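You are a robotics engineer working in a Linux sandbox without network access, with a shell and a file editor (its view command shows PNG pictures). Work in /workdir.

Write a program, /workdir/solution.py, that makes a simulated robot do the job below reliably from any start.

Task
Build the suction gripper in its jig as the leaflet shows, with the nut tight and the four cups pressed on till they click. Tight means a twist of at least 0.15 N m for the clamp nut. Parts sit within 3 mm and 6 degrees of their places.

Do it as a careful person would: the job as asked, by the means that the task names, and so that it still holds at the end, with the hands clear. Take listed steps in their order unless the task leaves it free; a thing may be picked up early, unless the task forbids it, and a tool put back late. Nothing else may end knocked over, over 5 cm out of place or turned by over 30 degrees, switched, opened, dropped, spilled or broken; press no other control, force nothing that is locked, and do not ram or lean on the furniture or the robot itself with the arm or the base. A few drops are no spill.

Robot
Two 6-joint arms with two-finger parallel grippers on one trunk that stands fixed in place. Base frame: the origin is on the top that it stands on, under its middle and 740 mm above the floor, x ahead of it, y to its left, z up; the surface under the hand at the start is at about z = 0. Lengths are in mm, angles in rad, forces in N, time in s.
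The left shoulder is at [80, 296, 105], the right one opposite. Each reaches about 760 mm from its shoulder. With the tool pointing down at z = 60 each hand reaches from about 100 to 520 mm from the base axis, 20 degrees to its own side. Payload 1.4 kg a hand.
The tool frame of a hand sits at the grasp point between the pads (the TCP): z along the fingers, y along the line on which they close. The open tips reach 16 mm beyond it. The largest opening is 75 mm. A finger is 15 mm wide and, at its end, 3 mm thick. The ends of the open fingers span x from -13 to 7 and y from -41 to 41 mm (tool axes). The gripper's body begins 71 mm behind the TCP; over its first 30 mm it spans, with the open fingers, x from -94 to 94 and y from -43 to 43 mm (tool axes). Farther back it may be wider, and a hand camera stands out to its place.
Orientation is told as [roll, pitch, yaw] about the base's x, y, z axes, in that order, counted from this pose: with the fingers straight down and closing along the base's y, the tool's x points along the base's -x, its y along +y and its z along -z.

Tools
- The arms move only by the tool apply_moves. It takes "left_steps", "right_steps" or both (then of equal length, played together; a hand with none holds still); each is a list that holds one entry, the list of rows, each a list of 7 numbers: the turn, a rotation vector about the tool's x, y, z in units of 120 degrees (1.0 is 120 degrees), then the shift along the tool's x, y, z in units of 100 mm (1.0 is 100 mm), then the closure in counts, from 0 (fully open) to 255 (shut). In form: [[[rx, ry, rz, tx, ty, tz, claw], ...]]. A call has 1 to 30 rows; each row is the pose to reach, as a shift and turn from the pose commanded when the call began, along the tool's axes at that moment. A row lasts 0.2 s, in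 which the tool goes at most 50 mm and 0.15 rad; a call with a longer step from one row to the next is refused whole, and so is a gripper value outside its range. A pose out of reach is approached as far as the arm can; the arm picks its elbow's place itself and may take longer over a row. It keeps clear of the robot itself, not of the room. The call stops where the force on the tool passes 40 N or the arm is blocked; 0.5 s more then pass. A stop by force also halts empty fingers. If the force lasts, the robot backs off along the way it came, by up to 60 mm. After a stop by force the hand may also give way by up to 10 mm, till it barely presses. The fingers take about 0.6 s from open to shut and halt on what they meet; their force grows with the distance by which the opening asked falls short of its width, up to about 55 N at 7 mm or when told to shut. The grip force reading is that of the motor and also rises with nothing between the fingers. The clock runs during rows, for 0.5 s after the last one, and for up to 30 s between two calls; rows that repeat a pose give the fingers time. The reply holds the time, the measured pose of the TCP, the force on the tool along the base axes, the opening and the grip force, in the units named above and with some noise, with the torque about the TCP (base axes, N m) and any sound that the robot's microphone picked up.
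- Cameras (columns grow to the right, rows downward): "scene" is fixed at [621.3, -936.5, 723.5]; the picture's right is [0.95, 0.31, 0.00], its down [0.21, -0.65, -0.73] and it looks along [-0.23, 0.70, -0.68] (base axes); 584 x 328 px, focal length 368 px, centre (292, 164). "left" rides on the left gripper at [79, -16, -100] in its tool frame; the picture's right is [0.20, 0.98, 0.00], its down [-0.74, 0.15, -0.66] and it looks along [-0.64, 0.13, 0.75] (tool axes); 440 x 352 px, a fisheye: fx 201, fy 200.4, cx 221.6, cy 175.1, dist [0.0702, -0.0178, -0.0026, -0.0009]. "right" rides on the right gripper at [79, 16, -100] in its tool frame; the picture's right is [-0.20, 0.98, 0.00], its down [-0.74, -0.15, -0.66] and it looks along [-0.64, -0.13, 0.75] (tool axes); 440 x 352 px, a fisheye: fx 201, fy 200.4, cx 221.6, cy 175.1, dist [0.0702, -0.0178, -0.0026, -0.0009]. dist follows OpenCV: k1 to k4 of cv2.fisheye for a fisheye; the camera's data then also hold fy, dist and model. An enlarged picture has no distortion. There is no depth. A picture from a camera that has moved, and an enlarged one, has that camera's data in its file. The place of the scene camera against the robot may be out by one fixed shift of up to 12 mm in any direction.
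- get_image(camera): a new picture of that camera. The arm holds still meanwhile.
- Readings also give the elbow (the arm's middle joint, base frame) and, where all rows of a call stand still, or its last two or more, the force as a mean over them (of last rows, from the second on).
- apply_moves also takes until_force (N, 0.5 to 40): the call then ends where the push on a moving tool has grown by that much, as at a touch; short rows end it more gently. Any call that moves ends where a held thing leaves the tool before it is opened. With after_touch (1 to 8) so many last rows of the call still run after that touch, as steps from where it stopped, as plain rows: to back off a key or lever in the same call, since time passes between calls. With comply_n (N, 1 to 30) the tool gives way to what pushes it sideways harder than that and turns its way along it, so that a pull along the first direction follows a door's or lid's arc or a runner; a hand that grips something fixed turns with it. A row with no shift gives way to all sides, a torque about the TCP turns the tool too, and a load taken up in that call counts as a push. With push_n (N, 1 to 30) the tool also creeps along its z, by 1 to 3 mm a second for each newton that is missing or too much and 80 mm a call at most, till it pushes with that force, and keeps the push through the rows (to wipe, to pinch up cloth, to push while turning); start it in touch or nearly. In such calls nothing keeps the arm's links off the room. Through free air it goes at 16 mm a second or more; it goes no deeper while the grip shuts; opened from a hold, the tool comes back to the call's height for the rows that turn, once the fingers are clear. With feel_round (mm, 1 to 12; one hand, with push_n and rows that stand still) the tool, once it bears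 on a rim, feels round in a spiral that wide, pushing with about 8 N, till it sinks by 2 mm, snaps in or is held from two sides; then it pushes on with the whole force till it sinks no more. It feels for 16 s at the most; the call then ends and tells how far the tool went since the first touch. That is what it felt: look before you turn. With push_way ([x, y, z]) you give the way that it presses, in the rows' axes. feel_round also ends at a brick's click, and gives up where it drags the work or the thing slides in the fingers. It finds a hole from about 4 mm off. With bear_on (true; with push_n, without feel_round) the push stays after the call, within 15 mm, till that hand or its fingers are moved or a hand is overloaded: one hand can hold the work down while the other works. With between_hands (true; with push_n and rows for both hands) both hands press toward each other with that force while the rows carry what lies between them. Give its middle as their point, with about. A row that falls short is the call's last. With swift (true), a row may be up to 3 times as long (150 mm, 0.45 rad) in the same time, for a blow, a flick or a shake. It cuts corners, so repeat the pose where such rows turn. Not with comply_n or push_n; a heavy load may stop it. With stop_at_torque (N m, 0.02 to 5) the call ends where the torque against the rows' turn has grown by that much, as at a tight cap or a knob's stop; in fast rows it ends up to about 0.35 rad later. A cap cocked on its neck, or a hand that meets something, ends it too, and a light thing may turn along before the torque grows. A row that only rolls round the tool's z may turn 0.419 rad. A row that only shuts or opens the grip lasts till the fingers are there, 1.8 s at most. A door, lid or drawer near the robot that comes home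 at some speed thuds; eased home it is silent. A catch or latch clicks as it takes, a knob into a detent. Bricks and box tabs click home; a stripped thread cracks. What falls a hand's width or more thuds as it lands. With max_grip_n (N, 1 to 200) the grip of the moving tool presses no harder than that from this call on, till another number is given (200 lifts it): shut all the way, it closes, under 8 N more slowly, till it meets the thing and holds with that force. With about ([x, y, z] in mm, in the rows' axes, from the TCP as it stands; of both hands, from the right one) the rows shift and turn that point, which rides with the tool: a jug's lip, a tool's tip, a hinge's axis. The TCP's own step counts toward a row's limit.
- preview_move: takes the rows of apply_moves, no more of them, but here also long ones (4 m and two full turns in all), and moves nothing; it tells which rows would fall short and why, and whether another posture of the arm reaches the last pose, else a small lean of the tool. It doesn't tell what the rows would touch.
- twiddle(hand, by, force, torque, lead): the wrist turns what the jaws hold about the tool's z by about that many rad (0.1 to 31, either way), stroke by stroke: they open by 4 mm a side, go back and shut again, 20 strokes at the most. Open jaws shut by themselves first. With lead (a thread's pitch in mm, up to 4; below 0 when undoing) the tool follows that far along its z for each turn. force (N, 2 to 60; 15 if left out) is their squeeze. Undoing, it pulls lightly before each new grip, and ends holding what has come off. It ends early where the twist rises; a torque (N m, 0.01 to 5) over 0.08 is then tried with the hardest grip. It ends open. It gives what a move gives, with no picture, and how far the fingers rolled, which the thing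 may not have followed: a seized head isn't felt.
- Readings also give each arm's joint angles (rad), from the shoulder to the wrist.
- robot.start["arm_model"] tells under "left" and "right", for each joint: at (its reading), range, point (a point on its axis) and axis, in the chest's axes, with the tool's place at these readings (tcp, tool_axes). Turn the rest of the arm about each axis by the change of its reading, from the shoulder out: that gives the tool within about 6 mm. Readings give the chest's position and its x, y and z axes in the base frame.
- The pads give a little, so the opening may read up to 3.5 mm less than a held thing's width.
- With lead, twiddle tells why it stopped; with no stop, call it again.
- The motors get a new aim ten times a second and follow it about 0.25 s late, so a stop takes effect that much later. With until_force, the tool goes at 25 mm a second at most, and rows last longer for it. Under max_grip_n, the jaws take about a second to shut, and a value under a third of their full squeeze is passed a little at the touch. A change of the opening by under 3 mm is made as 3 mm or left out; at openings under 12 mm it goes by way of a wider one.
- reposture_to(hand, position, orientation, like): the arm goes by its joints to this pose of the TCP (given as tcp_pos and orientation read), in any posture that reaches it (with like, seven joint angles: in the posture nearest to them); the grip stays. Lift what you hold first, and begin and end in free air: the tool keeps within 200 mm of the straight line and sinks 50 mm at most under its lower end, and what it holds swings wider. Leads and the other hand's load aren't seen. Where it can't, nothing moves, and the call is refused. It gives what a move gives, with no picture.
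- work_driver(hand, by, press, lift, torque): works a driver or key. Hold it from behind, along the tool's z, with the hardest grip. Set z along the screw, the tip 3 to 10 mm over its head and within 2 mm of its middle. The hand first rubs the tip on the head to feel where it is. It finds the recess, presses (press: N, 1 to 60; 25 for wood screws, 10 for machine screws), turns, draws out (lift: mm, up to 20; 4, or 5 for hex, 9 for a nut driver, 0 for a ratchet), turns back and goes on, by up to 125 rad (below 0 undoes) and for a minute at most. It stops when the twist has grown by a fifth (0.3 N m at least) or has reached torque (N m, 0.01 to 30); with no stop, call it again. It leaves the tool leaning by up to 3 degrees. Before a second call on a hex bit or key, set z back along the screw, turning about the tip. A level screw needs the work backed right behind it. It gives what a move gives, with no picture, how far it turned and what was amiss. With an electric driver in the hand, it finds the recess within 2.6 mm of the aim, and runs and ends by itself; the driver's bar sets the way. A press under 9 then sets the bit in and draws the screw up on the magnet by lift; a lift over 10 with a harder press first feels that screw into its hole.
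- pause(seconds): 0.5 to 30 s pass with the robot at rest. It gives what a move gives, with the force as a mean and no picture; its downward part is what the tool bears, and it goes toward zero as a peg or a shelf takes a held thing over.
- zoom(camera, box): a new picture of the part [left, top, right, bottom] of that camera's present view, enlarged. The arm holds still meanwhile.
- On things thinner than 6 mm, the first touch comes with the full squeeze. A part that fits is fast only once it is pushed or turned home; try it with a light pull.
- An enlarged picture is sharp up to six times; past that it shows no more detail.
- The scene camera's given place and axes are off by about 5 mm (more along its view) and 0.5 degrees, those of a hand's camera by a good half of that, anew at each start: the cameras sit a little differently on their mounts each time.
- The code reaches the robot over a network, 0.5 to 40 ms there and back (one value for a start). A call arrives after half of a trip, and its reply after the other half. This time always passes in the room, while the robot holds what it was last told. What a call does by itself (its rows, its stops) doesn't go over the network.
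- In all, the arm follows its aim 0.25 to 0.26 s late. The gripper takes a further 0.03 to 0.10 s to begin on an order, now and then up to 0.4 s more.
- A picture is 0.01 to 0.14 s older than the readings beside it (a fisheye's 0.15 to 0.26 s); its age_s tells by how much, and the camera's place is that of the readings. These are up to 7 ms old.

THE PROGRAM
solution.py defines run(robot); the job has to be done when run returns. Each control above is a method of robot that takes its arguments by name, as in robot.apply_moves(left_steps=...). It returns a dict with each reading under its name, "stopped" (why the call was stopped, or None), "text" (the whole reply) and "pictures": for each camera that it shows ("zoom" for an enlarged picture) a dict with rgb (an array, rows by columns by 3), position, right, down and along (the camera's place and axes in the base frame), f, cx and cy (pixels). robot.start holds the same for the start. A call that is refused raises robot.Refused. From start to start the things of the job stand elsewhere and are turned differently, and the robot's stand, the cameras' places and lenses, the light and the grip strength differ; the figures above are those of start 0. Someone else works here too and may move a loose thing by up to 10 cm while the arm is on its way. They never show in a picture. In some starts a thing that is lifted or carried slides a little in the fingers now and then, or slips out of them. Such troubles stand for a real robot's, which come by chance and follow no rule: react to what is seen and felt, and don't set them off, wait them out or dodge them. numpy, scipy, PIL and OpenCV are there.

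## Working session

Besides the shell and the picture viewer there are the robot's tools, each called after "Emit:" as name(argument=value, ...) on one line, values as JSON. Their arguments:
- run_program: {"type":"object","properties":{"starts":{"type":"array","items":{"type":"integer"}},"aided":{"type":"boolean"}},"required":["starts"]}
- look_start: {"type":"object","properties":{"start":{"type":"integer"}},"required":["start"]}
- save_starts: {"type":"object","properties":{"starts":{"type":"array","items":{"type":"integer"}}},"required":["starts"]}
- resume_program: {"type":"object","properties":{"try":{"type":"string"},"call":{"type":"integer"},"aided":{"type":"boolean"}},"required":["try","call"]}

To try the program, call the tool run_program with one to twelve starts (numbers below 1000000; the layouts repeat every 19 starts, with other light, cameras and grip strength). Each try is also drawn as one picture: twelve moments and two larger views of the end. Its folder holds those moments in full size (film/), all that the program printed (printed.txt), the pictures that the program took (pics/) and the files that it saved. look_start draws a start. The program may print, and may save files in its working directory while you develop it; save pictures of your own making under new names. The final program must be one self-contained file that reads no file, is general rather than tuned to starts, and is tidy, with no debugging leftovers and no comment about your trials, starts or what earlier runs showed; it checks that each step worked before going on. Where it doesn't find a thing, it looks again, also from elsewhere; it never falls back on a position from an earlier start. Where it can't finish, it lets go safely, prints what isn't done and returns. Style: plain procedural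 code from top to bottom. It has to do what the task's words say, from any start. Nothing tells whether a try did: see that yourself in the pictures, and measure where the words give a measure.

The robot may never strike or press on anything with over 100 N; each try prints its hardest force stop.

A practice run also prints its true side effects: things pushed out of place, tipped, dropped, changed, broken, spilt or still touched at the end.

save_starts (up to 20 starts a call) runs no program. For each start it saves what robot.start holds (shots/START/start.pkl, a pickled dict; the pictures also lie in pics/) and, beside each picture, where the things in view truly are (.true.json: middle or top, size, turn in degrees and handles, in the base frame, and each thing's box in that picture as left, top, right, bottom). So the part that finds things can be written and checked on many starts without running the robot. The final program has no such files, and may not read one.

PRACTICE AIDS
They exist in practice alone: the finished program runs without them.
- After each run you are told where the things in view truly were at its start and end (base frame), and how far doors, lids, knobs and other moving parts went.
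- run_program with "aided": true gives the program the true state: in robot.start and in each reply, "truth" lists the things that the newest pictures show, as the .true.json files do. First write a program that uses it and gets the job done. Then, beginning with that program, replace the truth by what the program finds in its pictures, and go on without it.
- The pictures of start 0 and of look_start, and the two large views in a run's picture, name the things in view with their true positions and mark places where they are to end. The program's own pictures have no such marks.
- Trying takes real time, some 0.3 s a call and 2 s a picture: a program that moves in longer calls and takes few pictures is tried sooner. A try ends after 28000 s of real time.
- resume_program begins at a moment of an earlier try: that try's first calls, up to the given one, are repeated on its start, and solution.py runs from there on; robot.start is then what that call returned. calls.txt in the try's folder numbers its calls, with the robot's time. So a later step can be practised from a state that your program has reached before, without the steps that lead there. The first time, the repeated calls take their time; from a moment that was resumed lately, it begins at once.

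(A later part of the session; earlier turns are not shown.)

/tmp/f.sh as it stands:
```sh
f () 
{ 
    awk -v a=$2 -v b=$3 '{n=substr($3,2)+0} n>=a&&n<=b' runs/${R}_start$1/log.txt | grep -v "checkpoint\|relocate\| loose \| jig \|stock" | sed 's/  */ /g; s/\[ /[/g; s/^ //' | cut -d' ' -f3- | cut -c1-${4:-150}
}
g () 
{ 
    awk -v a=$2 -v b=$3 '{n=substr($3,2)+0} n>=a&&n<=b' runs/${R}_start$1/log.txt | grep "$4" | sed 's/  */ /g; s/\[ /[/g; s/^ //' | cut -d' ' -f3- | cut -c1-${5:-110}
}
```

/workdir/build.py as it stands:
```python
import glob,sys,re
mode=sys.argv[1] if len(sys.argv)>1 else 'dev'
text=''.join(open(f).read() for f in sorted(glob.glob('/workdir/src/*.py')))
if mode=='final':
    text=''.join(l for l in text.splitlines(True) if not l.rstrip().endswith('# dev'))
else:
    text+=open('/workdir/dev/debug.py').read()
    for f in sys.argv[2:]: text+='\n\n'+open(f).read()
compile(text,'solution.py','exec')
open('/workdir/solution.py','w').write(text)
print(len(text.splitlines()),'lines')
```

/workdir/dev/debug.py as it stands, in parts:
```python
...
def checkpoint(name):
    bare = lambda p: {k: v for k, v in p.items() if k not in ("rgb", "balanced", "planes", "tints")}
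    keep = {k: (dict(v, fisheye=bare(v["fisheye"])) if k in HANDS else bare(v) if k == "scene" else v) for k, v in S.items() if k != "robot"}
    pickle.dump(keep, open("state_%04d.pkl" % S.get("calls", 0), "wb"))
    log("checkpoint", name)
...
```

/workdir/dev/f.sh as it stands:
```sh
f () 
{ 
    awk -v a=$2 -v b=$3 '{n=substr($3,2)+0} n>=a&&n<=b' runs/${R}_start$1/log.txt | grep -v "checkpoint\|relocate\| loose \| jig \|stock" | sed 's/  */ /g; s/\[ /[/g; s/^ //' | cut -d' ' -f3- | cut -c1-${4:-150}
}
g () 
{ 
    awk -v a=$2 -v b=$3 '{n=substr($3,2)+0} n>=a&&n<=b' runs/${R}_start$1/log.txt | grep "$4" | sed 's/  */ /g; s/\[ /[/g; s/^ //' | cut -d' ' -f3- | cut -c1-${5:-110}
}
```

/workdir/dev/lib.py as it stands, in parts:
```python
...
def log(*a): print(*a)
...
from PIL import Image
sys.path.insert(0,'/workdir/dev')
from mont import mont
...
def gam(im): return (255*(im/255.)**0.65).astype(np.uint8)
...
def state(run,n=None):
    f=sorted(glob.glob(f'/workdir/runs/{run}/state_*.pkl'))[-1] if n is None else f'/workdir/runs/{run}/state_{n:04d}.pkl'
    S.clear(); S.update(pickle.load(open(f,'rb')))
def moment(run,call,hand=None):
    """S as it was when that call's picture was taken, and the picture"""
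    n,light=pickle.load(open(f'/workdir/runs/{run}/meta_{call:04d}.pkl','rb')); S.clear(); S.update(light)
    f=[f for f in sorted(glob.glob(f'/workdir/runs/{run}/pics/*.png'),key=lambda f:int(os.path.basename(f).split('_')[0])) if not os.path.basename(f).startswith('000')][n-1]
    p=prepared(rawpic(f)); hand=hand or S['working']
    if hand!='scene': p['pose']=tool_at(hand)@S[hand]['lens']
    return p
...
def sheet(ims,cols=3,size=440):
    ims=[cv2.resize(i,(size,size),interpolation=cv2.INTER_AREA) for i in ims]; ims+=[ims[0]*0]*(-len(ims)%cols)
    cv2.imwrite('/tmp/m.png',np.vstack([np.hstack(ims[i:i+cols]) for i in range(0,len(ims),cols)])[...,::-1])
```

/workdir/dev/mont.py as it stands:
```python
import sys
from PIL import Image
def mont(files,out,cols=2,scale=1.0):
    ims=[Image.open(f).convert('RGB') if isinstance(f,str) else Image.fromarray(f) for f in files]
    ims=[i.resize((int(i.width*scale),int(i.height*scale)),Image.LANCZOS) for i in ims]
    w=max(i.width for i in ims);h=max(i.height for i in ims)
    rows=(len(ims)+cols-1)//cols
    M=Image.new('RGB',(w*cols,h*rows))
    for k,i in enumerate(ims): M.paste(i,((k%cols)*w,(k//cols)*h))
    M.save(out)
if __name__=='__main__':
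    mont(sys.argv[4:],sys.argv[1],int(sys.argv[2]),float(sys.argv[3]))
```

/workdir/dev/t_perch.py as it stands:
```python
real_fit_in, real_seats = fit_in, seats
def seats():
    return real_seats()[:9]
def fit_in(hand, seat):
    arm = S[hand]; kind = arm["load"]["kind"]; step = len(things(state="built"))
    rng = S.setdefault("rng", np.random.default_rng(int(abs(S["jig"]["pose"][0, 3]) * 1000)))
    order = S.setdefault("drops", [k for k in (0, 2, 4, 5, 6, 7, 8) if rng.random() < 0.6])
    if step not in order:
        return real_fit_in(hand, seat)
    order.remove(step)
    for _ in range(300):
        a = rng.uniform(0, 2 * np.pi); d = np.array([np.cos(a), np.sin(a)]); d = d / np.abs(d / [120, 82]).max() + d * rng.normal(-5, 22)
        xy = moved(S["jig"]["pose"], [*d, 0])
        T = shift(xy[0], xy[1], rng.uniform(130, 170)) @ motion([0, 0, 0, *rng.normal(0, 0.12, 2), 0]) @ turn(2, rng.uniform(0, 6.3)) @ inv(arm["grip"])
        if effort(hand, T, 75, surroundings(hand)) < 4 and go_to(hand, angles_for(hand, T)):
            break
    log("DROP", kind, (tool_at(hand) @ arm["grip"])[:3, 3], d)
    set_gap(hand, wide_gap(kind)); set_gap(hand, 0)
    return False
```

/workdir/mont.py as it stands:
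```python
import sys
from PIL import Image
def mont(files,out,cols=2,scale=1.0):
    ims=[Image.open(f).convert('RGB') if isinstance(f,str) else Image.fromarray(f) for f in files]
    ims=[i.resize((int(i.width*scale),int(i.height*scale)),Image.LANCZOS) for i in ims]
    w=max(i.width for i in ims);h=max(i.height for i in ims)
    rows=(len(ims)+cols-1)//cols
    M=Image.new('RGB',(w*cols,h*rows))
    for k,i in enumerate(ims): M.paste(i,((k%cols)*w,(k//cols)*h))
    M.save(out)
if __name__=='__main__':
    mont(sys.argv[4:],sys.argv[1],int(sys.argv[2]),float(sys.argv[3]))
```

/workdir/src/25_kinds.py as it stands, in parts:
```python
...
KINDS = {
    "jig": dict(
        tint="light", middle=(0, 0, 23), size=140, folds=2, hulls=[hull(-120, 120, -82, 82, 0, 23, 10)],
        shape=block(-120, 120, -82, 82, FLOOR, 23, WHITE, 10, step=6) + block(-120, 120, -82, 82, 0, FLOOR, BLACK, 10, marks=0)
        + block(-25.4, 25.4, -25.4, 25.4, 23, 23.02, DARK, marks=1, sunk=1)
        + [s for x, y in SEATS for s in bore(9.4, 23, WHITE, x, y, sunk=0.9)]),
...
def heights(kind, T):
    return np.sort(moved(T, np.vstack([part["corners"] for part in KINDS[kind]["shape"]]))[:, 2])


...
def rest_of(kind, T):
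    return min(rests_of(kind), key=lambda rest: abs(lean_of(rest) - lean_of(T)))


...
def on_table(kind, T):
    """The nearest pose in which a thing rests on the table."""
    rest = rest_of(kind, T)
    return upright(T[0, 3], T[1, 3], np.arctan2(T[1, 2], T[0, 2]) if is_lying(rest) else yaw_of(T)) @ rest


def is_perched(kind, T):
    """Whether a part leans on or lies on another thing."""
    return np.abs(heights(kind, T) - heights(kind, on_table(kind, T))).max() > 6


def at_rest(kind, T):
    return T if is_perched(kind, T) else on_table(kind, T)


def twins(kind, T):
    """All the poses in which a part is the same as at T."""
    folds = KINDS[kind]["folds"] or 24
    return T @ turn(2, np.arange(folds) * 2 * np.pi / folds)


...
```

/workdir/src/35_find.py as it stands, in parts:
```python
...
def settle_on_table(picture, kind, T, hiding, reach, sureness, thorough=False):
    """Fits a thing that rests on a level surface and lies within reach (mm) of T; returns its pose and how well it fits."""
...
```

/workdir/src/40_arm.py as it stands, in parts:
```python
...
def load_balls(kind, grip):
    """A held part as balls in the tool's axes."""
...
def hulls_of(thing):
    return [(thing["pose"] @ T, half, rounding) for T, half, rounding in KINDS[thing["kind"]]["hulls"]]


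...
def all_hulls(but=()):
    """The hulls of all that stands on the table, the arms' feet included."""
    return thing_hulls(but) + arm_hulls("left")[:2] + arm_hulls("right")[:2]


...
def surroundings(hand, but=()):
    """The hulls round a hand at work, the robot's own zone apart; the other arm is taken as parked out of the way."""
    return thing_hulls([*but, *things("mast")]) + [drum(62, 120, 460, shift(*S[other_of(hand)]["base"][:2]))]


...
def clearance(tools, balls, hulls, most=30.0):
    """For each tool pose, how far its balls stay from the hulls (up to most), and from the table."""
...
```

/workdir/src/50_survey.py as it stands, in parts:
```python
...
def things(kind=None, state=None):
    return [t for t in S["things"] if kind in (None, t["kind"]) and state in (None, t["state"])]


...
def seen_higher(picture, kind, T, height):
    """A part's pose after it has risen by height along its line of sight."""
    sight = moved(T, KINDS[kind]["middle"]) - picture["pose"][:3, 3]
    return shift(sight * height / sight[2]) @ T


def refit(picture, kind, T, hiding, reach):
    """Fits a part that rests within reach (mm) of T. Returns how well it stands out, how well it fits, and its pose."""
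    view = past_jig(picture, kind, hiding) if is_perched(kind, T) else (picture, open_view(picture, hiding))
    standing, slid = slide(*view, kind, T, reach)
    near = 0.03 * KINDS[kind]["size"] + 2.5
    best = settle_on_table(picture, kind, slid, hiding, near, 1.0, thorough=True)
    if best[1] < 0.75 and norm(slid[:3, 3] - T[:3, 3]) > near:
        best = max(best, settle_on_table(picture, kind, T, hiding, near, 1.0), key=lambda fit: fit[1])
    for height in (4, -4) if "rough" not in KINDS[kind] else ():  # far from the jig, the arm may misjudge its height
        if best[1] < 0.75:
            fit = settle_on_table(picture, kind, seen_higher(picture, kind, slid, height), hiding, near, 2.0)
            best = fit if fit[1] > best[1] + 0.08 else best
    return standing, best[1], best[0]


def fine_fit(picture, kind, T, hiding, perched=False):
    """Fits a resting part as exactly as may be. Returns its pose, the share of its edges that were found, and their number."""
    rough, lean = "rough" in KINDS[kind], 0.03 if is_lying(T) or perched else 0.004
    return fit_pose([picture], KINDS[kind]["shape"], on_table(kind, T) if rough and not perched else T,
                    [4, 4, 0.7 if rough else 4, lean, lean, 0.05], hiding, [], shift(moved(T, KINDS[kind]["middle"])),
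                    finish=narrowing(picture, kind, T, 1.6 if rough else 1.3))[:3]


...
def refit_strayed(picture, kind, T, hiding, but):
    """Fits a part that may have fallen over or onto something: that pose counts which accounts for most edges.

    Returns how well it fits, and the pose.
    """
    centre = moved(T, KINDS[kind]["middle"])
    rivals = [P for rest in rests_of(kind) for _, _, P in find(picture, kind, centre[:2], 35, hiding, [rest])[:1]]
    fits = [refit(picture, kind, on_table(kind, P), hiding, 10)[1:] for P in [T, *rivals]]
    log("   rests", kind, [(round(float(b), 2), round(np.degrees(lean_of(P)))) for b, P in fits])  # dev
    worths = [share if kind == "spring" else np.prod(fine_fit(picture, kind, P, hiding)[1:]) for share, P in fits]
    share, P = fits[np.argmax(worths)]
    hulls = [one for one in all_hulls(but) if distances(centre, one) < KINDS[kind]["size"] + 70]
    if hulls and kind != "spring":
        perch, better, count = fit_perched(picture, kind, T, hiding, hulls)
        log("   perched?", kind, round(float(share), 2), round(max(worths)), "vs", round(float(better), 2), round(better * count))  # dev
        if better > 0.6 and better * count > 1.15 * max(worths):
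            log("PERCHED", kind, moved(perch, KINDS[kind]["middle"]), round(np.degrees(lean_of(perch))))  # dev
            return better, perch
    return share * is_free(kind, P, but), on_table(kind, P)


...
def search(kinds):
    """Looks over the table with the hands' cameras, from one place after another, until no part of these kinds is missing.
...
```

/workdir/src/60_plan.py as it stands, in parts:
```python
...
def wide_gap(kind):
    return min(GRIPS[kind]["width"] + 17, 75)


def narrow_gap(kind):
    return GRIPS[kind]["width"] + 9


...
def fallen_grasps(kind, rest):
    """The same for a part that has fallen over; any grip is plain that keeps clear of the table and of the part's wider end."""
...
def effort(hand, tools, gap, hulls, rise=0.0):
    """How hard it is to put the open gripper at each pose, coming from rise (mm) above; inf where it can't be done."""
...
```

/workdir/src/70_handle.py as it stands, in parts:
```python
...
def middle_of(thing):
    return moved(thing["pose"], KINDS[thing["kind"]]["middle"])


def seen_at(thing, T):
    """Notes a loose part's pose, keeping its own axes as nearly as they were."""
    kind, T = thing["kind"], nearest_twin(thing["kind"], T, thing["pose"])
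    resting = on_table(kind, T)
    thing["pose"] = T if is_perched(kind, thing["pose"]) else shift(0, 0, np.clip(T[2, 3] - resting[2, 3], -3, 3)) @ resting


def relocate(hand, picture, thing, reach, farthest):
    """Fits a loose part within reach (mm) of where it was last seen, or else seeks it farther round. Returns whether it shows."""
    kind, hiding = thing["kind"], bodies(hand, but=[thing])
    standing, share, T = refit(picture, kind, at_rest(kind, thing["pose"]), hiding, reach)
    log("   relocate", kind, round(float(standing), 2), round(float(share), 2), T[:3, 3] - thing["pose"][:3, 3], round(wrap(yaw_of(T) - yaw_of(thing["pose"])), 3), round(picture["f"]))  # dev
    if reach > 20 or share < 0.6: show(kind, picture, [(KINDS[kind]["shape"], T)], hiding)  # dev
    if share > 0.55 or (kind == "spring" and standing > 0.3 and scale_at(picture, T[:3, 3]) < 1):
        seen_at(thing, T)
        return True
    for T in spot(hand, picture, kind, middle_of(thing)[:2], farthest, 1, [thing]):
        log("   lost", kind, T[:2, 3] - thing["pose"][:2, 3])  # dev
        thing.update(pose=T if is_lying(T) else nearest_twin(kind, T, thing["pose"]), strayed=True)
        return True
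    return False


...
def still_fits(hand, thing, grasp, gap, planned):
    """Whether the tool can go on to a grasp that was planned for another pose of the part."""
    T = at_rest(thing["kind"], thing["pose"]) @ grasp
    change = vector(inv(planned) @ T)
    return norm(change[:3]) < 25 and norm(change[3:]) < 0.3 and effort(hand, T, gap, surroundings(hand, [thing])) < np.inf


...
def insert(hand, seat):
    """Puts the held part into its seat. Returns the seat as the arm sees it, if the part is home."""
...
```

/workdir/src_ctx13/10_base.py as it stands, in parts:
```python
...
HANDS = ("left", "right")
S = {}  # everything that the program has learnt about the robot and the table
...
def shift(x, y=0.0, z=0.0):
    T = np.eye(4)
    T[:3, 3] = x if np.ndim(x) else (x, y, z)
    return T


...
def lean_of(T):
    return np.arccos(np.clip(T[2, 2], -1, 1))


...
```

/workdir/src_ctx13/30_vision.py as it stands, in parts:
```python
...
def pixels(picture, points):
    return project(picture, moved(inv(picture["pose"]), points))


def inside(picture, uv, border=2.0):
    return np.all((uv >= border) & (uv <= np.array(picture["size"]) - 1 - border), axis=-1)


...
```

View /tmp/m.png

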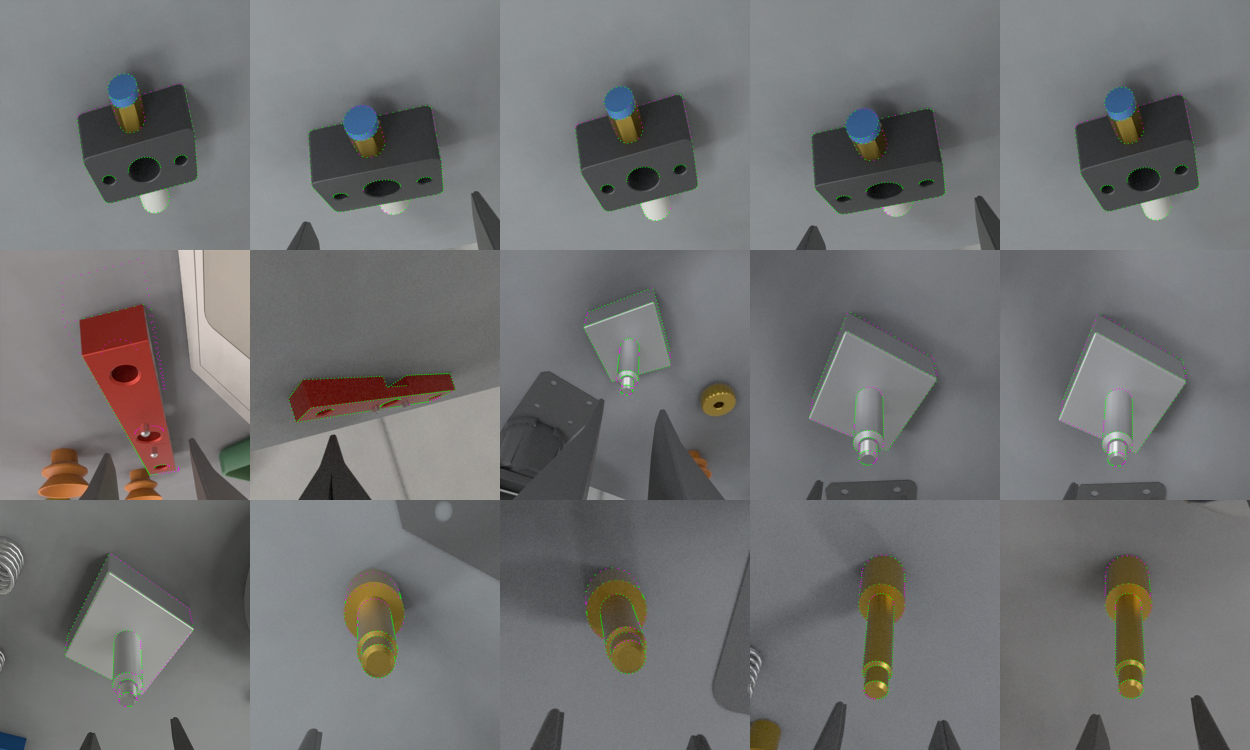

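```bash
cd /workdir && cat > /tmp/e.py <<'EOF'
import sys; sys.path.insert(0,'/workdir/dev'); from ed import *
cut('src/50_survey.py','    for height in (4, -4) if "rough" not in','def fine_fit','''    if "rough" not in KINDS[kind]:
        for height in (4, -4):  # far from the jig, the arm may misjudge its height
            if best[1] < 0.75:
                fit = settle_on_table(picture, kind, seen_higher(picture, kind, slid, height), hiding, near, 2.0)
                best = fit if fit[1] > best[1] + 0.08 else best
        if 0.45 < best[1] < 0.7:  # shade and sheen can turn an edge's contrast round
            best = best[0], max(best[1], fine_fit(picture, kind, best[0], hiding)[1] - 0.12)
    return standing, best[1], best[0]


''')
sub('src/50_survey.py','if better > 0.6 and','if better > 0.7 and')
EOF
python3 /tmp/e.py; cat > /tmp/v.py <<'EOF'
exec(open('/workdir/dev/lib.py').read())
state('051_start227'); th=things('stem','loose')[0]; kind='stem'; T=th['pose']; print(T[:3,3],heights(kind,T)[0],is_perched(kind,T),np.degrees(lean_of(T)))
rest=rest_of(kind,T); tools,awk,plain=fallen_grasps(kind,rest); print(tools.shape)
P=(T@tools).reshape(-1,4,4)
for hand in HANDS:
    print(hand,'free',np.isfinite(effort(hand,P,wide_gap(kind),[])).sum())
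    for o in S['things']:
        if o is not th:
            n=np.isfinite(effort(hand,P,wide_gap(kind),hulls_of(o))).sum()
            if n<np.isfinite(effort(hand,P,wide_gap(kind),[])).sum(): print('  ',o['kind'],o['state'],n)
    for dz in (0,1,2,3): print('  dz',dz,np.isfinite(effort(hand,shift(0,0,dz)@P,wide_gap(kind),surroundings(hand,[th]))).sum(), np.isfinite(effort(hand,shift(0,0,dz)@P,narrow_gap(kind),surroundings(hand,[th]))).sum())
print(clearance(T[None],load_balls(kind,np.eye(4)),all_hulls([th])))
EOF
python3 /tmp/v.py
```

```text
[ 327.92 -106.54   31.57] 20.20243391469954 True 96.00955451379822
(52, 2, 4, 4)
left free 4
   jig fixed 0
  dz 0 0 0
  dz 1 0 0
  dz 2 1 1
  dz 3 4 4
right free 23
   jig fixed 2
   stem built 8
  dz 0 0 0
  dz 1 2 2
  dz 2 4 4
  dz 3 8 9
(array([-3.34]), array([19.66]))
```

```bash
cd /workdir && cat > /tmp/e.py <<'EOF'
import sys; sys.path.insert(0,'/workdir/dev'); from ed import *
cut('src/25_kinds.py','def at_rest(','def twins','')
sub('src/70_handle.py','def seen_at(','''def at_rest(thing):
    """A loose part's pose without the error in its measured height: it stands on the table, or on what it is perched on."""
    kind, T = thing["kind"], thing["pose"]
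    if not is_perched(kind, T):
        return on_table(kind, T)
    return shift(0, 0, np.clip(-clearance(T[None], load_balls(kind, np.eye(4)), all_hulls([thing]))[0][0], 0, 5)) @ T


def seen_at(''')
sub('src/70_handle.py','at_rest(kind, thing["pose"])','at_rest(thing)',0)
sub('src/70_handle.py','at_rest(thing["kind"], thing["pose"])','at_rest(thing)',0)
sub('src/60_plan.py','at_rest(kind, thing["pose"])','at_rest(thing)',0)
EOF
python3 /tmp/e.py; grep -n "at_rest" src/*|cut -c1-150; python3 build.py dev dev/t_perch.py
```

```text
src/60_plan.py:158:    taking = {hand: effort(hand, at_rest(thing) @ tools, wide_gap(kind), hulls[hand])
src/70_handle.py:13:def at_rest(thing):
src/70_handle.py:31:    standing, share, T = refit(picture, kind, at_rest(thing), hiding, reach)
src/70_handle.py:122:    T = at_rest(thing) @ grasp
src/70_handle.py:209:    dice, T, middle, count = S["dice"], at_rest(thing), middle_of(thing) * [1, 1, 0], 8000
src/70_handle.py:228:    hand, T = min(HANDS, key=lambda hand: norm(middle_of(thing)[:2] - S[hand]["base"][:2])), at_rest(thing)
2534 lines
```

Emit:
run_program(starts=[227,261,262,264,265,266])

```text
start 227: the program ran to its end; ended at 1622 s after 492 calls; force stops 0; side effects: none; picture: runs/052_start227/film.png
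truly, at the start (base frame, mm): square hub middle [216.0, 66.0, 35.0], turned 2.0 degrees; long arm middle [282.0, 237.0, 8.0], turned 137.0 degrees; short arm middle [502.0, -162.0, 11.0], turned 54.0 degrees; vacuum ejector middle [483.0, -343.0, 11.0], turned 57.0 degrees; cup stem middle [215.0, 178.0, 36.0], turned 35.0 degrees; coil spring middle [260.0, -37.0, 12.0], turned -24.0 degrees; cup stem middle [160.0, -216.0, 36.0], turned 19.0 degrees; coil spring middle [315.0, 18.0, 12.0], turned -64.0 degrees; cup stem middle [378.0, -18.0, 36.0], turned 94.0 degrees; coil spring middle [116.0, -135.0, 12.0], turned 111.0 degrees; cup stem middle [397.0, 125.0, 36.0], turned 8.0 degrees; coil spring middle [173.0, 169.0, 12.0], turned 63.0 degrees; clamp nut middle [616.0, -550.0, 9.0], turned -153.0 degrees; suction cup middle [318.0, -433.0, 16.0], turned -44.0 degrees; suction cup middle [519.0, -502.0, 16.0], turned -80.0 degrees; suction cup middle [746.0, -449.0, 16.0], turned 2.0 degrees
truly, at the end (base frame, mm): square hub middle [364.0, -202.0, 45.0], turned -45.0 degrees; long arm middle [340.0, -75.0, 35.0], turned 118.0 degrees; short arm middle [502.0, -162.0, 11.0], turned 54.0 degrees; vacuum ejector middle [483.0, -343.0, 11.0], turned 57.0 degrees; cup stem middle [297.0, -135.0, 46.0], turned -9.0 degrees; coil spring middle [260.0, -37.0, 12.0], turned -24.0 degrees; cup stem middle [407.0, -159.0, 46.0], turned 48.0 degrees; coil spring middle [246.0, 13.0, 12.0], turned -34.0 degrees; cup stem middle [431.0, -269.0, 46.0], turned 76.0 degrees; coil spring middle [116.0, -135.0, 12.0], turned 111.0 degrees; cup stem middle [321.0, -244.0, 46.0], turned -37.0 degrees; coil spring middle [173.0, 169.0, 12.0], turned 63.0 degrees; clamp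 nut middle [616.0, -550.0, 9.0], turned -153.0 degrees; suction cup middle [313.0, -447.0, 17.0], turned 5.0 degrees; suction cup middle [519.0, -502.0, 16.0], turned -80.0 degrees; suction cup middle [746.0, -449.0, 16.0], turned 2.0 degrees
Not done: these parts are not in place: long arm, short arm, ejector, nut

start 261: the program ran to its end; ended at 2084 s after 603 calls; force stops 0; side effects: none; picture: runs/052_start261/film.png
truly, at the start (base frame, mm): square hub middle [127.0, -150.0, 35.0], turned -111.0 degrees; long arm middle [104.0, -29.0, 8.0], turned -147.0 degrees; short arm middle [534.0, -168.0, 11.0], turned 66.0 degrees; vacuum ejector middle [442.0, -429.0, 11.0], turned 154.0 degrees; cup stem middle [384.0, -21.0, 36.0], turned 25.0 degrees; coil spring middle [171.0, -54.0, 12.0], turned -87.0 degrees; cup stem middle [265.0, 55.0, 36.0], turned -72.0 degrees; coil spring middle [287.0, -304.0, 12.0], turned -9.0 degrees; cup stem middle [230.0, -33.0, 36.0], turned -51.0 degrees; coil spring middle [306.0, 199.0, 12.0], turned -32.0 degrees; cup stem middle [109.0, 133.0, 36.0], turned 32.0 degrees; coil spring middle [235.0, 157.0, 12.0], turned -102.0 degrees; clamp nut middle [478.0, -370.0, 9.0], turned -41.0 degrees; suction cup middle [425.0, -61.0, 16.0], turned -16.0 degrees; suction cup middle [560.0, -366.0, 16.0], turned 97.0 degrees; suction cup middle [591.0, -469.0, 16.0], turned -16.0 degrees
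truly, at the end (base frame, mm): square hub middle [364.0, -202.0, 45.0], turned -45.0 degrees; long arm middle [364.0, -201.0, 40.0], turned 135.0 degrees; short arm middle [173.0, -177.0, 10.0], turned -155.0 degrees; vacuum ejector middle [442.0, -429.0, 11.0], turned 154.0 degrees; cup stem middle [297.0, -134.0, 46.0], turned 10.0 degrees; coil spring middle [171.0, -54.0, 12.0], turned -87.0 degrees; cup stem middle [406.0, -159.0, 46.0], turned -116.0 degrees; coil spring middle [287.0, -304.0, 12.0], turned -9.0 degrees; cup stem middle [431.0, -269.0, 46.0], turned -110.0 degrees; coil spring middle [306.0, 199.0, 12.0], turned -32.0 degrees; cup stem middle [321.0, -244.0, 46.0], turned -43.0 degrees; coil spring middle [235.0, 157.0, 12.0], turned -102.0 degrees; clamp nut middle [478.0, -370.0, 9.0], turned -41.0 degrees; suction cup middle [425.0, -61.0, 16.0], turned -16.0 degrees; suction cup middle [560.0, -366.0, 16.0], turned 97.0 degrees; suction cup middle [591.0, -469.0, 16.0], turned -16.0 degrees
Not done: these parts are not in place: short arm, ejector, nut

start 262: the program ran to its end; ended at 2026 s after 874 calls; force stops 0; side effects: none; picture: runs/052_start262/film.png
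truly, at the start (base frame, mm): square hub middle [431.0, 250.0, 35.0], turned -111.0 degrees; long arm middle [408.0, 441.0, 8.0], turned -87.0 degrees; short arm middle [399.0, 114.0, 11.0], turned -171.0 degrees; vacuum ejector middle [396.0, -171.0, 11.0], turned 150.0 degrees; cup stem middle [136.0, 369.0, 36.0], turned -175.0 degrees; coil spring middle [456.0, 526.0, 12.0], turned -17.0 degrees; cup stem middle [201.0, 753.0, 36.0], turned 127.0 degrees; coil spring middle [332.0, 723.0, 12.0], turned -27.0 degrees; cup stem middle [191.0, 571.0, 36.0], turned -20.0 degrees; coil spring middle [269.0, 592.0, 12.0], turned 180.0 degrees; cup stem middle [286.0, 641.0, 36.0], turned -24.0 degrees; coil spring middle [351.0, 448.0, 12.0], turned -10.0 degrees; clamp nut middle [165.0, -117.0, 9.0], turned 162.0 degrees; suction cup middle [69.0, 142.0, 16.0], turned 114.0 degrees; suction cup middle [253.0, -21.0, 16.0], turned -146.0 degrees; suction cup middle [233.0, -201.0, 16.0], turned -84.0 degrees
truly, at the end (base frame, mm): square hub middle [265.0, 250.0, 45.0], turned -91.0 degrees; long arm middle [265.0, 250.0, 40.0], turned 90.0 degrees; short arm middle [265.0, 250.0, 43.0], turned 90.0 degrees; vacuum ejector middle [265.0, 245.0, 59.0], turned -90.0 degrees; coil spring middle [456.0, 526.0, 12.0], turned -17.0 degrees; cup stem middle [205.0, 250.0, 46.0], turned -18.0 degrees; coil spring middle [332.0, 723.0, 12.0], turned -27.0 degrees; cup stem middle [325.0, 250.0, 46.0], turned -95.0 degrees; coil spring middle [269.0, 592.0, 12.0], turned 180.0 degrees; cup stem middle [265.0, 345.0, 46.0], turned -53.0 degrees; coil spring middle [351.0, 448.0, 12.0], turned -10.0 degrees; clamp nut middle [265.0, 250.0, 79.0], turned -139.0 degrees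; suction cup middle [233.0, -201.0, 16.0], turned -84.0 degrees
The gripper is built.

start 264: the program ran to its end; ended at 1601 s after 692 calls; force stops 0; side effects: sg ejector was dropped, not set down; sg stem0 was dropped, not set down; sg nut was dropped, not set down; picture: runs/052_start264/film.png
truly, at the start (base frame, mm): square hub middle [201.0, -40.0, 35.0], turned 69.0 degrees; long arm middle [324.0, 6.0, 8.0], turned -40.0 degrees; short arm middle [345.0, -442.0, 11.0], turned -107.0 degrees; vacuum ejector middle [487.0, -413.0, 11.0], turned -152.0 degrees; cup stem middle [285.0, -63.0, 36.0], turned -65.0 degrees; coil spring middle [415.0, -3.0, 12.0], turned -96.0 degrees; cup stem middle [127.0, 84.0, 36.0], turned -66.0 degrees; coil spring middle [50.0, 91.0, 12.0], turned 84.0 degrees; cup stem middle [174.0, -241.0, 36.0], turned -29.0 degrees; coil spring middle [260.0, 153.0, 12.0], turned -96.0 degrees; cup stem middle [164.0, 62.0, 36.0], turned 97.0 degrees; coil spring middle [59.0, 144.0, 12.0], turned 60.0 degrees; clamp nut middle [278.0, -323.0, 9.0], turned -50.0 degrees; suction cup middle [604.0, -389.0, 16.0], turned 147.0 degrees; suction cup middle [716.0, -501.0, 16.0], turned 44.0 degrees; suction cup middle [701.0, -382.0, 16.0], turned -10.0 degrees
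truly, at the end (base frame, mm): square hub middle [364.0, -202.0, 45.0], turned -46.0 degrees; long arm middle [364.0, -202.0, 40.0], turned -45.0 degrees; short arm middle [364.0, -202.0, 43.0], turned -45.0 degrees; vacuum ejector middle [367.0, -205.0, 59.0], turned -45.0 degrees; cup stem middle [321.0, -244.0, 46.0], turned 80.0 degrees; coil spring middle [415.0, -3.0, 12.0], turned -96.0 degrees; cup stem middle [297.0, -134.0, 46.0], turned -111.0 degrees; coil spring middle [50.0, 91.0, 12.0], turned 84.0 degrees; cup stem middle [406.0, -159.0, 46.0], turned 15.0 degrees; coil spring middle [260.0, 153.0, 12.0], turned -96.0 degrees; coil spring middle [59.0, 144.0, 12.0], turned 60.0 degrees; clamp nut middle [364.0, -202.0, 79.0], turned 66.0 degrees; suction cup middle [604.0, -389.0, 16.0], turned 147.0 degrees; suction cup middle [716.0, -501.0, 16.0], turned 44.0 degrees; suction cup middle [701.0, -382.0, 16.0], turned -10.0 degrees; suction cup middle [549.0, -591.0, 16.0], turned 95.0 degrees
The gripper is built.

start 265: the program ran to its end; ended at 1466 s after 528 calls; force stops 0; side effects: none; picture: runs/052_start265/film.png
truly, at the start (base frame, mm): square hub middle [216.0, 66.0, 35.0], turned 2.0 degrees; long arm middle [282.0, 237.0, 8.0], turned 137.0 degrees; short arm middle [502.0, -162.0, 11.0], turned 54.0 degrees; vacuum ejector middle [483.0, -343.0, 11.0], turned 57.0 degrees; cup stem middle [215.0, 178.0, 36.0], turned 35.0 degrees; coil spring middle [260.0, -37.0, 12.0], turned -24.0 degrees; cup stem middle [160.0, -216.0, 36.0], turned 19.0 degrees; coil spring middle [315.0, 18.0, 12.0], turned -64.0 degrees; cup stem middle [378.0, -18.0, 36.0], turned 94.0 degrees; coil spring middle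 [116.0, -135.0, 12.0], turned 111.0 degrees; cup stem middle [397.0, 125.0, 36.0], turned 8.0 degrees; coil spring middle [173.0, 169.0, 12.0], turned 63.0 degrees; clamp nut middle [616.0, -550.0, 9.0], turned -153.0 degrees; suction cup middle [569.0, -434.0, 16.0], turned -43.0 degrees; suction cup middle [318.0, -433.0, 16.0], turned -44.0 degrees; suction cup middle [519.0, -502.0, 16.0], turned -80.0 degrees
truly, at the end (base frame, mm): square hub middle [364.0, -202.0, 45.0], turned -45.0 degrees; long arm middle [364.0, -202.0, 40.0], turned -45.0 degrees; short arm middle [195.0, -4.0, 10.0], turned -45.0 degrees; vacuum ejector middle [483.0, -343.0, 11.0], turned 57.0 degrees; cup stem middle [297.0, -134.0, 46.0], turned -8.0 degrees; coil spring middle [260.0, -37.0, 12.0], turned -24.0 degrees; cup stem middle [431.0, -269.0, 46.0], turned 19.0 degrees; coil spring middle [315.0, 18.0, 12.0], turned -64.0 degrees; cup stem middle [406.0, -159.0, 46.0], turned 88.0 degrees; coil spring middle [116.0, -135.0, 12.0], turned 111.0 degrees; cup stem middle [321.0, -244.0, 46.0], turned -52.0 degrees; coil spring middle [173.0, 169.0, 12.0], turned 63.0 degrees; clamp nut middle [616.0, -550.0, 9.0], turned -153.0 degrees; suction cup middle [569.0, -434.0, 16.0], turned -43.0 degrees; suction cup middle [318.0, -433.0, 16.0], turned -44.0 degrees; suction cup middle [519.0, -502.0, 16.0], turned -80.0 degrees
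Not done: these parts are not in place: short arm, ejector, nut

start 266: the program ran to its end; ended at 1330 s after 543 calls; force stops 0; side effects: none; picture: runs/052_start266/film.png
truly, at the start (base frame, mm): square hub middle [162.0, -117.0, 35.0], turned -34.0 degrees; long arm middle [363.0, -3.0, 8.0], turned -36.0 degrees; short arm middle [590.0, -234.0, 11.0], turned 49.0 degrees; vacuum ejector middle [471.0, -349.0, 11.0], turned 50.0 degrees; cup stem middle [56.0, 81.0, 36.0], turned -105.0 degrees; coil spring middle [485.0, -137.0, 12.0], turned 60.0 degrees; cup stem middle [537.0, -258.0, 36.0], turned 105.0 degrees; coil spring middle [167.0, -193.0, 12.0], turned -180.0 degrees; cup stem middle [377.0, 142.0, 36.0], turned -15.0 degrees; coil spring middle [94.0, -60.0, 12.0], turned -48.0 degrees; cup stem middle [166.0, 111.0, 36.0], turned -2.0 degrees; coil spring middle [224.0, 133.0, 12.0], turned 84.0 degrees; clamp nut middle [606.0, -361.0, 9.0], turned 109.0 degrees; suction cup middle [680.0, -397.0, 16.0], turned -111.0 degrees; suction cup middle [493.0, -555.0, 16.0], turned 179.0 degrees; suction cup middle [705.0, -495.0, 16.0], turned -164.0 degrees
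truly, at the end (base frame, mm): square hub middle [364.0, -202.0, 45.0], turned -45.0 degrees; long arm middle [364.0, -202.0, 40.0], turned -45.0 degrees; short arm middle [364.0, -202.0, 43.0], turned 135.0 degrees; vacuum ejector middle [289.0, -212.0, 34.0], turned 42.0 degrees; cup stem middle [431.0, -269.0, 46.0], turned 165.0 degrees; coil spring middle [485.0, -137.0, 12.0], turned 60.0 degrees; cup stem middle [297.0, -134.0, 46.0], turned 153.0 degrees; coil spring middle [167.0, -193.0, 12.0], turned -180.0 degrees; cup stem middle [322.0, -244.0, 46.0], turned -83.0 degrees; coil spring middle [94.0, -60.0, 12.0], turned -48.0 degrees; cup stem middle [406.0, -159.0, 46.0], turned -53.0 degrees; coil spring middle [224.0, 133.0, 12.0], turned 84.0 degrees; clamp nut middle [606.0, -361.0, 9.0], turned 109.0 degrees; suction cup middle [680.0, -397.0, 16.0], turned -111.0 degrees; suction cup middle [493.0, -555.0, 16.0], turned 179.0 degrees; suction cup middle [705.0, -495.0, 16.0], turned -164.0 degrees
Not done: these parts are not in place: ejector, nut
```

```bash
cd /workdir && python3 build.py dev >/dev/null; p() { awk '/DROP/{s=""} {s=s"\n"$0} END{print s}' runs/052_start$1/log.txt | grep -v "checkpoint\|  perch \|rests\|relocate\| loose \| jig \|marks\|stock\|search\|perched?" | sed 's/  */ /g; s/\[ /[/g; s/^ //' | cut -d' ' -f3- | cut -c1-115 | head -$2; }; p 227 14; p 261 9; p 265 9; p 266 22
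cat > /tmp/v.py <<'EOF'
exec(open('/workdir/dev/lib.py').read())
ims=[]
for run,kind,mid in [('052_start227','long arm',(340,-75,35)),('052_start261','short arm',(173,-177,10)),('052_start265','short arm',(195,-4,10)),('052_start266','ejector',(289,-212,34))]:
    L=open(f'/workdir/runs/{run}/log.txt').read().splitlines(); i=max(k for k,l in enumerate(L) if 'DROP' in l); n=0
    for l in L[i:]:
        m=re.search(r'#(\d+) +close-up '+kind,l)
        if m and n<3:
            p=moment(run,int(m[1])); uv=pixels(p,np.array(mid,float))
            if inside(p,uv,120): ims.append(gam(p['rgb'])); n+=1
    ims+=[ims[0]*0]*(3-n)
sheet(ims,6,210)
EOF
python3 /tmp/v.py
```

```text
#297 DROP long arm [327.89 -84.64 131.08] [111.72 -60.32]
#298 HEARD heard: thud
#299 UNLOAD long arm 0.0
#300 FORGET long arm [323.24 -107.09 216.27]
#304 close-up spring 0.6 [428.56 98.38] 90
#304 lost spring [110.06 81.82]
#305 close-up long arm 0.28 [311.85 -24.99] 0
#308 close-up long arm 0.36 [352.8 -64.04] 0
#309 close-up long arm 0.59 [349.16 -67.03] 0
#312 PERCHED long arm [333.07 -75.13 33.81] 22
#312 close-up long arm 0.76 [336.96 -72.76] 22
#312 add long arm [336.96 -72.76 22.71] -57.780651944935876
#312 plan long arm [336.96 -72.76] right cost 4.3 tilt 22 to None

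#301 DROP short arm [191.18 -187.47 137.26] [143.1 94.73]
#302 HEARD heard: thud
#303 UNLOAD short arm 0.0
#304 FORGET short arm [156.41 -178.75 220.68]
#308 close-up short arm 0.29 [170.1 -200.58] 0
#311 close-up short arm 0.5 [164.39 -200.37] 0
#312 close-up short arm 0.61 [164.32 -200.67] 0
#312 add short arm [164.32 -200.67 0. ] 25.5368754827921

#371 DROP short arm [428.76 -137.9 156.11] [11.39 -89.43]
#373 UNLOAD short arm 0.0
#374 FORGET short arm [399.53 -128.73 241.77]
#378 PERCHED short arm [473.61 -251.02 34.91] 32
#378 close-up short arm 0.75 [468.35 -254.48] 32
#378 add short arm [468.35 -254.48 24.7 ] -147.619895003239
#378 plan short arm [468.35 -254.48] no grip
#378 plan short arm [468.35 -254.48] no grip

#357 DROP ejector [289.43 -226.5 144.79] [46.21 68.13]
#358 HEARD heard: thud
#359 UNLOAD ejector 0.0
#360 FORGET ejector [284.23 -228.1 209.44]
#364 PERCHED ejector [287.33 -227.21 36.29] 1
#364 close-up ejector 0.9 [287.23 -227.39] 1
#364 add ejector [287.23 -227.39 22.3 ] 41.592390757745235
#364 plan ejector [287.23 -227.39] no grip
#364 plan ejector [287.23 -227.39] no grip
#364 rake ejector cost 4.6 gain 14 tip [-39.57 -29.23 -32.29] way [0.8 0.59 0. ] tilt 16
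#366 leaflet 0.89 64 [2.11 -1.86 0.09 -0.04 -0.77 1.93]
#367 PERCHED ejector [287.04 -228.14 36.99] 0
#367 measure ejector 0.93 [0.01 -0.01 0.01] z 22.98 0
#370 measure ejector 0.87 [-0.11 0.02 0.05] z 23.03 0
#370 second [-0.04 -0.15 0.19 0. ]
#372 settle [0.6] [-0.08 3.52 -1.92 3.79 2.74 0.9 ]
#375 raked [-1.31 0.29 -1.19] [-3.7 -3.5 6.9]
#377 leaflet 1.0 67 [0.08 0.4 0.01 -0.11 -0.36 1.28]
#377 plan ejector [287.09 -227.66] no grip
#377 plan ejector [287.09 -227.66] no grip
#377 rake ejector cost 5.4 gain 15 tip [-47.43 -20.43 -33.35] way [0.92 0.4 0. ] tilt 8
```

View /tmp/m.png

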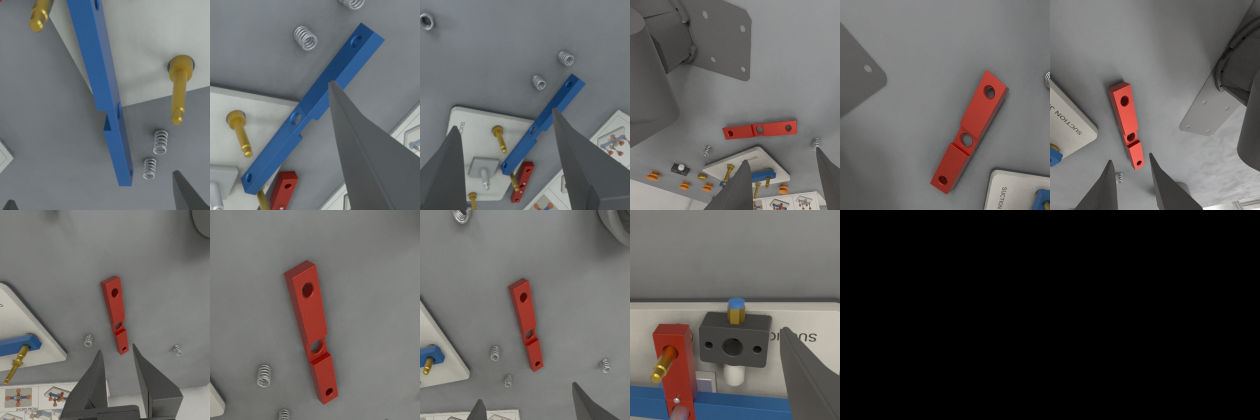

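```bash
cd /workdir && n=0; for d in runs/0[2-5]*_start*; do [ -f $d/log.txt ] || continue; grep -q "DROP\|PUSH" $d/log.txt && continue; k=$(grep -c "checkpoint.*held\|closed" $d/log.txt); [ $k -ge 10 ] && n=$((n+1)); if grep -q "left the tool" $d/log.txt; then echo "$(basename $d): $(grep -A3 'left the tool' $d/log.txt | grep 'UNLOAD' | awk '{print $3,$5,$6}' | tr '\n' ';') $(grep -c FALLEN $d/log.txt) $(tail -1 $d/printed.txt | cut -c1-50)"; fi; done; echo $n runs
```

```text
030_start7:  0 
040_start197: #465 long arm; 0 The gripper is built.
043_start220: #329 ejector 0.0; 0 Not done: these parts are not in place: ejector, n
043_start221: #96 hub 0.0; 0 The gripper is built.
046_start235: #252 short arm; 0 Not done: these parts are not in place: short arm,
046_start237: #217 stem 0.0; 1 The gripper is built.
046_start240:  0 Not done: these parts are not in place: cup
047_start226: #110 cup 0.0; 0 loss 12 squeeze 5 r 569 held False 57.4 [ 0.7  0. 
047_start228:  0 loss 9 squeeze 18 r 384 held False 57.5 [10.9 -0. 
048_start240: #93 hub 0.0; 0 The gripper is built.
048_start244:  2 The gripper is built.
048_start245:  1 Not done: these parts are not in place: spring, cu
050_start258: #356 ejector 0.0; 0 The gripper is built.
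70 runs
```

```bash
cd /workdir && cat > /tmp/e.py <<'EOF'
import sys; sys.path.insert(0,'/workdir/dev'); from ed import *
sub('src/70_handle.py','''    dice, T, middle, count = S["dice"], at_rest(thing), middle_of(thing) * [1, 1, 0], 8000
''','''    dice, T, count = S["dice"], at_rest(thing), 8000
    middle = np.r_[middle_of(thing)[:2], heights(thing["kind"], T)[0]]
''')
EOF
python3 /tmp/e.py; cat runs/04[68]_*/log.txt runs/050_*/log.txt | grep -o "RETRY [a-z ]*\|SECOND LOOK FAILED.*\|NOT THERE\|NOT HELD\|no way\|INSPECT FAILED\|UNLOAD [a-z ]*\|FORGET [a-z ]*\|no grip\|RESYNC [A-Za-z]*\| lost [a-z ]*" | sort | uniq -c | sort -rn | tr '\n' ';' | tr -s ' '; echo; grep -h "errors" runs/04[68]_*/log.txt runs/050_*/log.txt | sed 's/.*rms//' | sort -rn | head -8 | tr '\n' ';'; echo;  grep -h "errors" runs/04[68]_*/log.txt runs/050_*/log.txt | awk '{print $NF}' | sort -n | uniq -c | tr '\n' ';'| tr -s ' '; echo; grep -h " label " runs/04[68]_*/log.txt runs/050_*/log.txt | sed 's/.*\[//; s/\]//' | awk '{r=$1/$2; if(r<1) r=1/r; print r}' | sort -n | head -5 | tr '\n' ' '; echo; grep -h "#[0-9]* leaflet" runs/04[68]_*/log.txt runs/050_*/log.txt | awk '{printf "%.2f\n",$NF}' | sort -n | tr '\n' ' '; echo; grep -h " inspect " runs/04[68]_*/log.txt runs/050_*/log.txt | sed 's/.*inspect //; s/\[.*//' | awk '{s=$NF; $NF=""; if (s<0.62) print $0, s}' | sort | tr '\n' ';'
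```

```text
 16 lost short arm ; 15 RESYNC None; 14 FORGET short arm ; 10 no way; 10 lost spring ; 8 RETRY spring; 6 no grip; 5 NOT HELD; 5 lost ejector ; 5 lost cup ; 4 RETRY short arm; 4 RETRY long arm; 4 lost nut ; 3 UNLOAD spring ; 3 SECOND LOOK FAILED spring; 2 SECOND LOOK FAILED short arm; 2 SECOND LOOK FAILED nut; 2 SECOND LOOK FAILED ejector; 2 SECOND LOOK FAILED cup; 2 RETRY stem; 2 RETRY hub; 2 FORGET spring ; 1 UNLOAD stem ; 1 UNLOAD short arm ; 1 UNLOAD hub ; 1 UNLOAD ejector ; 1 FORGET stem ; 1 FORGET hub ; 1 FORGET ejector ; 1 lost hub ;
 1.4910755270788252 7; 1.351291267266784 7; 1.2668934075332146 7; 1.2592103587405512 7; 1.1562594275399833 7; 1.1448093113577065 7; 1.12769870002656 7; 1.098877125942134 7;
 30 7; 1 9; 29 10;
2.75633 3.01213 3.87259 4.00712 4.19372 
0.47 0.49 0.59 0.63 0.64 0.64 0.65 0.66 0.66 0.66 0.66 0.66 0.67 0.67 0.68 0.68 0.68 0.68 0.69 0.69 0.69 0.69 0.69 0.70 0.70 0.70 0.70 0.71 0.71 0.71 0.72 0.72 
```

```bash
cd /workdir && grep "RETRY spring\|UNLOAD spring\|FORGET spring\|NOT HELD\|FAILED spring\|lost spring\|left the tool" runs/04[68]_*/log.txt runs/050_*/log.txt | sed 's/runs.//; s/.log.txt: *[0-9]* *[0-9]*//; s/  */ /g; s/_start/:/; s/HEARD.*: the held thing//' | cut -c1-60 | awk '{k=$1; $1=""; if(k!=p) printf "\n%s",k; printf ";%s",$0; p=k}' | cut -c1-330; grep "#[0-9]* leaflet 0.4" runs/04[68]_*/log.txt runs/050_*/log.txt | cut -c1-80
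```

```text
046:227; #493 lost spring []; #493 SECOND LOOK FAILED spring; #496 lost spring []; #496 FORGET spring [260.54 -40.25 -0.11]; #556 lost spring [array([10.6 , 3.45])]
046:229; #545 UNLOAD spring 14.3
046:231; #606 RETRY spring; #621 RETRY spring; #630 RETRY spring; #642 RETRY spring; #659 RETRY spring; #660 UNLOAD spring 14.7
046:235; #251 left the tool; the commanded pose is now the m
046:236; #442 lost spring []; #442 SECOND LOOK FAILED spring; #446 lost spring [array([ 57.67, -17.28])]; #483 lost spring []; #483 SECOND LOOK FAILED spring
046:237; #216 left the tool; the commanded pose is now the m; #575 RETRY spring; #587 RETRY spring
046:240; #506 lost spring [array([-2.23, -1.95])]; #693 left the tool; the commanded pose is now the m; #695 NOT HELD 5.9
048:240; #92 left the tool; the commanded pose is now the me; #280 NOT HELD 0.0
048:243; #770 RETRY spring
048:244; #154 left the tool; the commanded pose is now the m; #154 NOT HELD 0.0; #497 left the tool; the commanded pose is now the m; #497 NOT HELD 0.0
048:245; #335 left the tool; the commanded pose is now the m; #335 NOT HELD 0.0; #634 lost spring []; #634 FORGET spring [ 110.47 -136.53 7.75]
048:246; #349 lost spring []; #554 lost spring [array([-86.4 , -27.79])]
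048:248; #640 UNLOAD spring 14.4
050:258; #355 left the tool; the commanded pose is now the m
runs/046_start229/log.txt:  30   13 #16 leaflet 0.47227710485458374
runs/050_start255/log.txt:  23   13 #18 leaflet 0.4911436438560486
```

```bash
cd /workdir && source dev/f.sh; R=048; f 248 622 642 110 | tail -14; echo; R=046; f 231 596 622 110 | grep -v "miss\|settle" | head -20
```

```text
#628 plan spring [-18.99 83.07] right cost 2.3 tilt 0 to None
#628 no way right [0.93 0.43 1.37 1.3 0.01 0.09] [1.71 0.61 1.05 1.43 0.01 0.76]
#628 plan spring [-18.99 83.07] right cost 2.9 tilt 0 to None
#628 no way right [0.93 0.43 1.37 1.3 0.01 0.09] [1.71 0.61 1.05 1.43 0.01 0.76]
#628 plan spring [-18.99 83.07] right cost 4.5 tilt 0 to None
#632 measure spring 0.81 [0.7 -0.02 -0.07] z -0.07 0
#635 measure spring 0.71 [0.28 -0.56 -0.25] z -0.25 0
#635 second [0.2 0.89 -0.18 0. ]
#637 settle [0.3] [2.6 2.65 0.03 1.9 4.29 1.01]
#639 closed 14.4 [0.55 0.3 0.51 0.27 -1.11 -1.17] [0.68 -0. 0.61 0. -1. -1.2 ]
#640 no way right [1.71 0.6 1.23 1.24 0.01 0.76] [0.63 0.18 1.58 1.35 0.02 0.05]
#640 UNLOAD spring 14.4
#641 no way right [1.7 0.61 1.03 1.43 0.01 0.76] [0.19 0.06 1.93 1.13 0.02 -0.03]
#641 no way right [1.7 0.61 1.03 1.43 0.01 0.76] [1.15 0.85 0.76 1.49 0.01 1.19]

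#599 in hand 0.81 [-0.02 -0.03 0.01 -0.02 0.07 -0.01] 677
#602 in hand 0.88 [0.01 -0.03 0.01 -0.02 -0.01 -0.01] 684
#602 hover [0.35 -0.06 39.66 -22.48 -0.86 4.84] [1.2 -0.3 0.6]
#603 sunk [-0.17 0.42 31.4 6.03 4.72 5.32] [-3.1 -3. -0.2]
#604 wiggled [-0.62 0.57 31.17 7.77 7.25 5.75] [-1.6 -1.4 2.1]
#605 wiggled [-1.31 0.18 31.13 6.38 8.67 2.73] [-2.6 -1.1 3. ]
#606 wiggled [-1.91 -2.23 31.2 -0.46 14.98 0.03] [-1.7 -1.6 2.4]
#606 RETRY spring
#608 in hand 0.81 [-0.01 -0.03 0.02 -0.01 0.05 -0.01] 618
#615 in hand 0.91 [0.01 -0.03 0.01 -0.02 -0.02 -0.01] 684
#617 in hand 0.84 [-0.01 -0.01 -0. -0.05 0.03 -0.01] 656
#617 hover [-0.59 -1.37 41.64 -28.26 -3.21 0.49] [-0.3 -0.2 0. ]
#618 sunk [-0.97 -0.8 31.28 6.47 3.53 1.28] [-2.5 -3. 1.1]
#619 wiggled [-1.25 -0.66 31.09 6.59 5.22 2.12] [-2.4 -2.3 3.3]
#620 wiggled [-1.44 -0.93 31.08 6.42 7.89 2.43] [-1.1 -1.3 3.9]
#621 wiggled [-2.08 -3.36 30.89 -1.05 14.38 -1.22] [-3.1 -1.6 2.2]
#621 RETRY spring
```

```bash
cd /workdir && python3 build.py dev && cp -r src src_ctx14
```

```text
2514 lines
```

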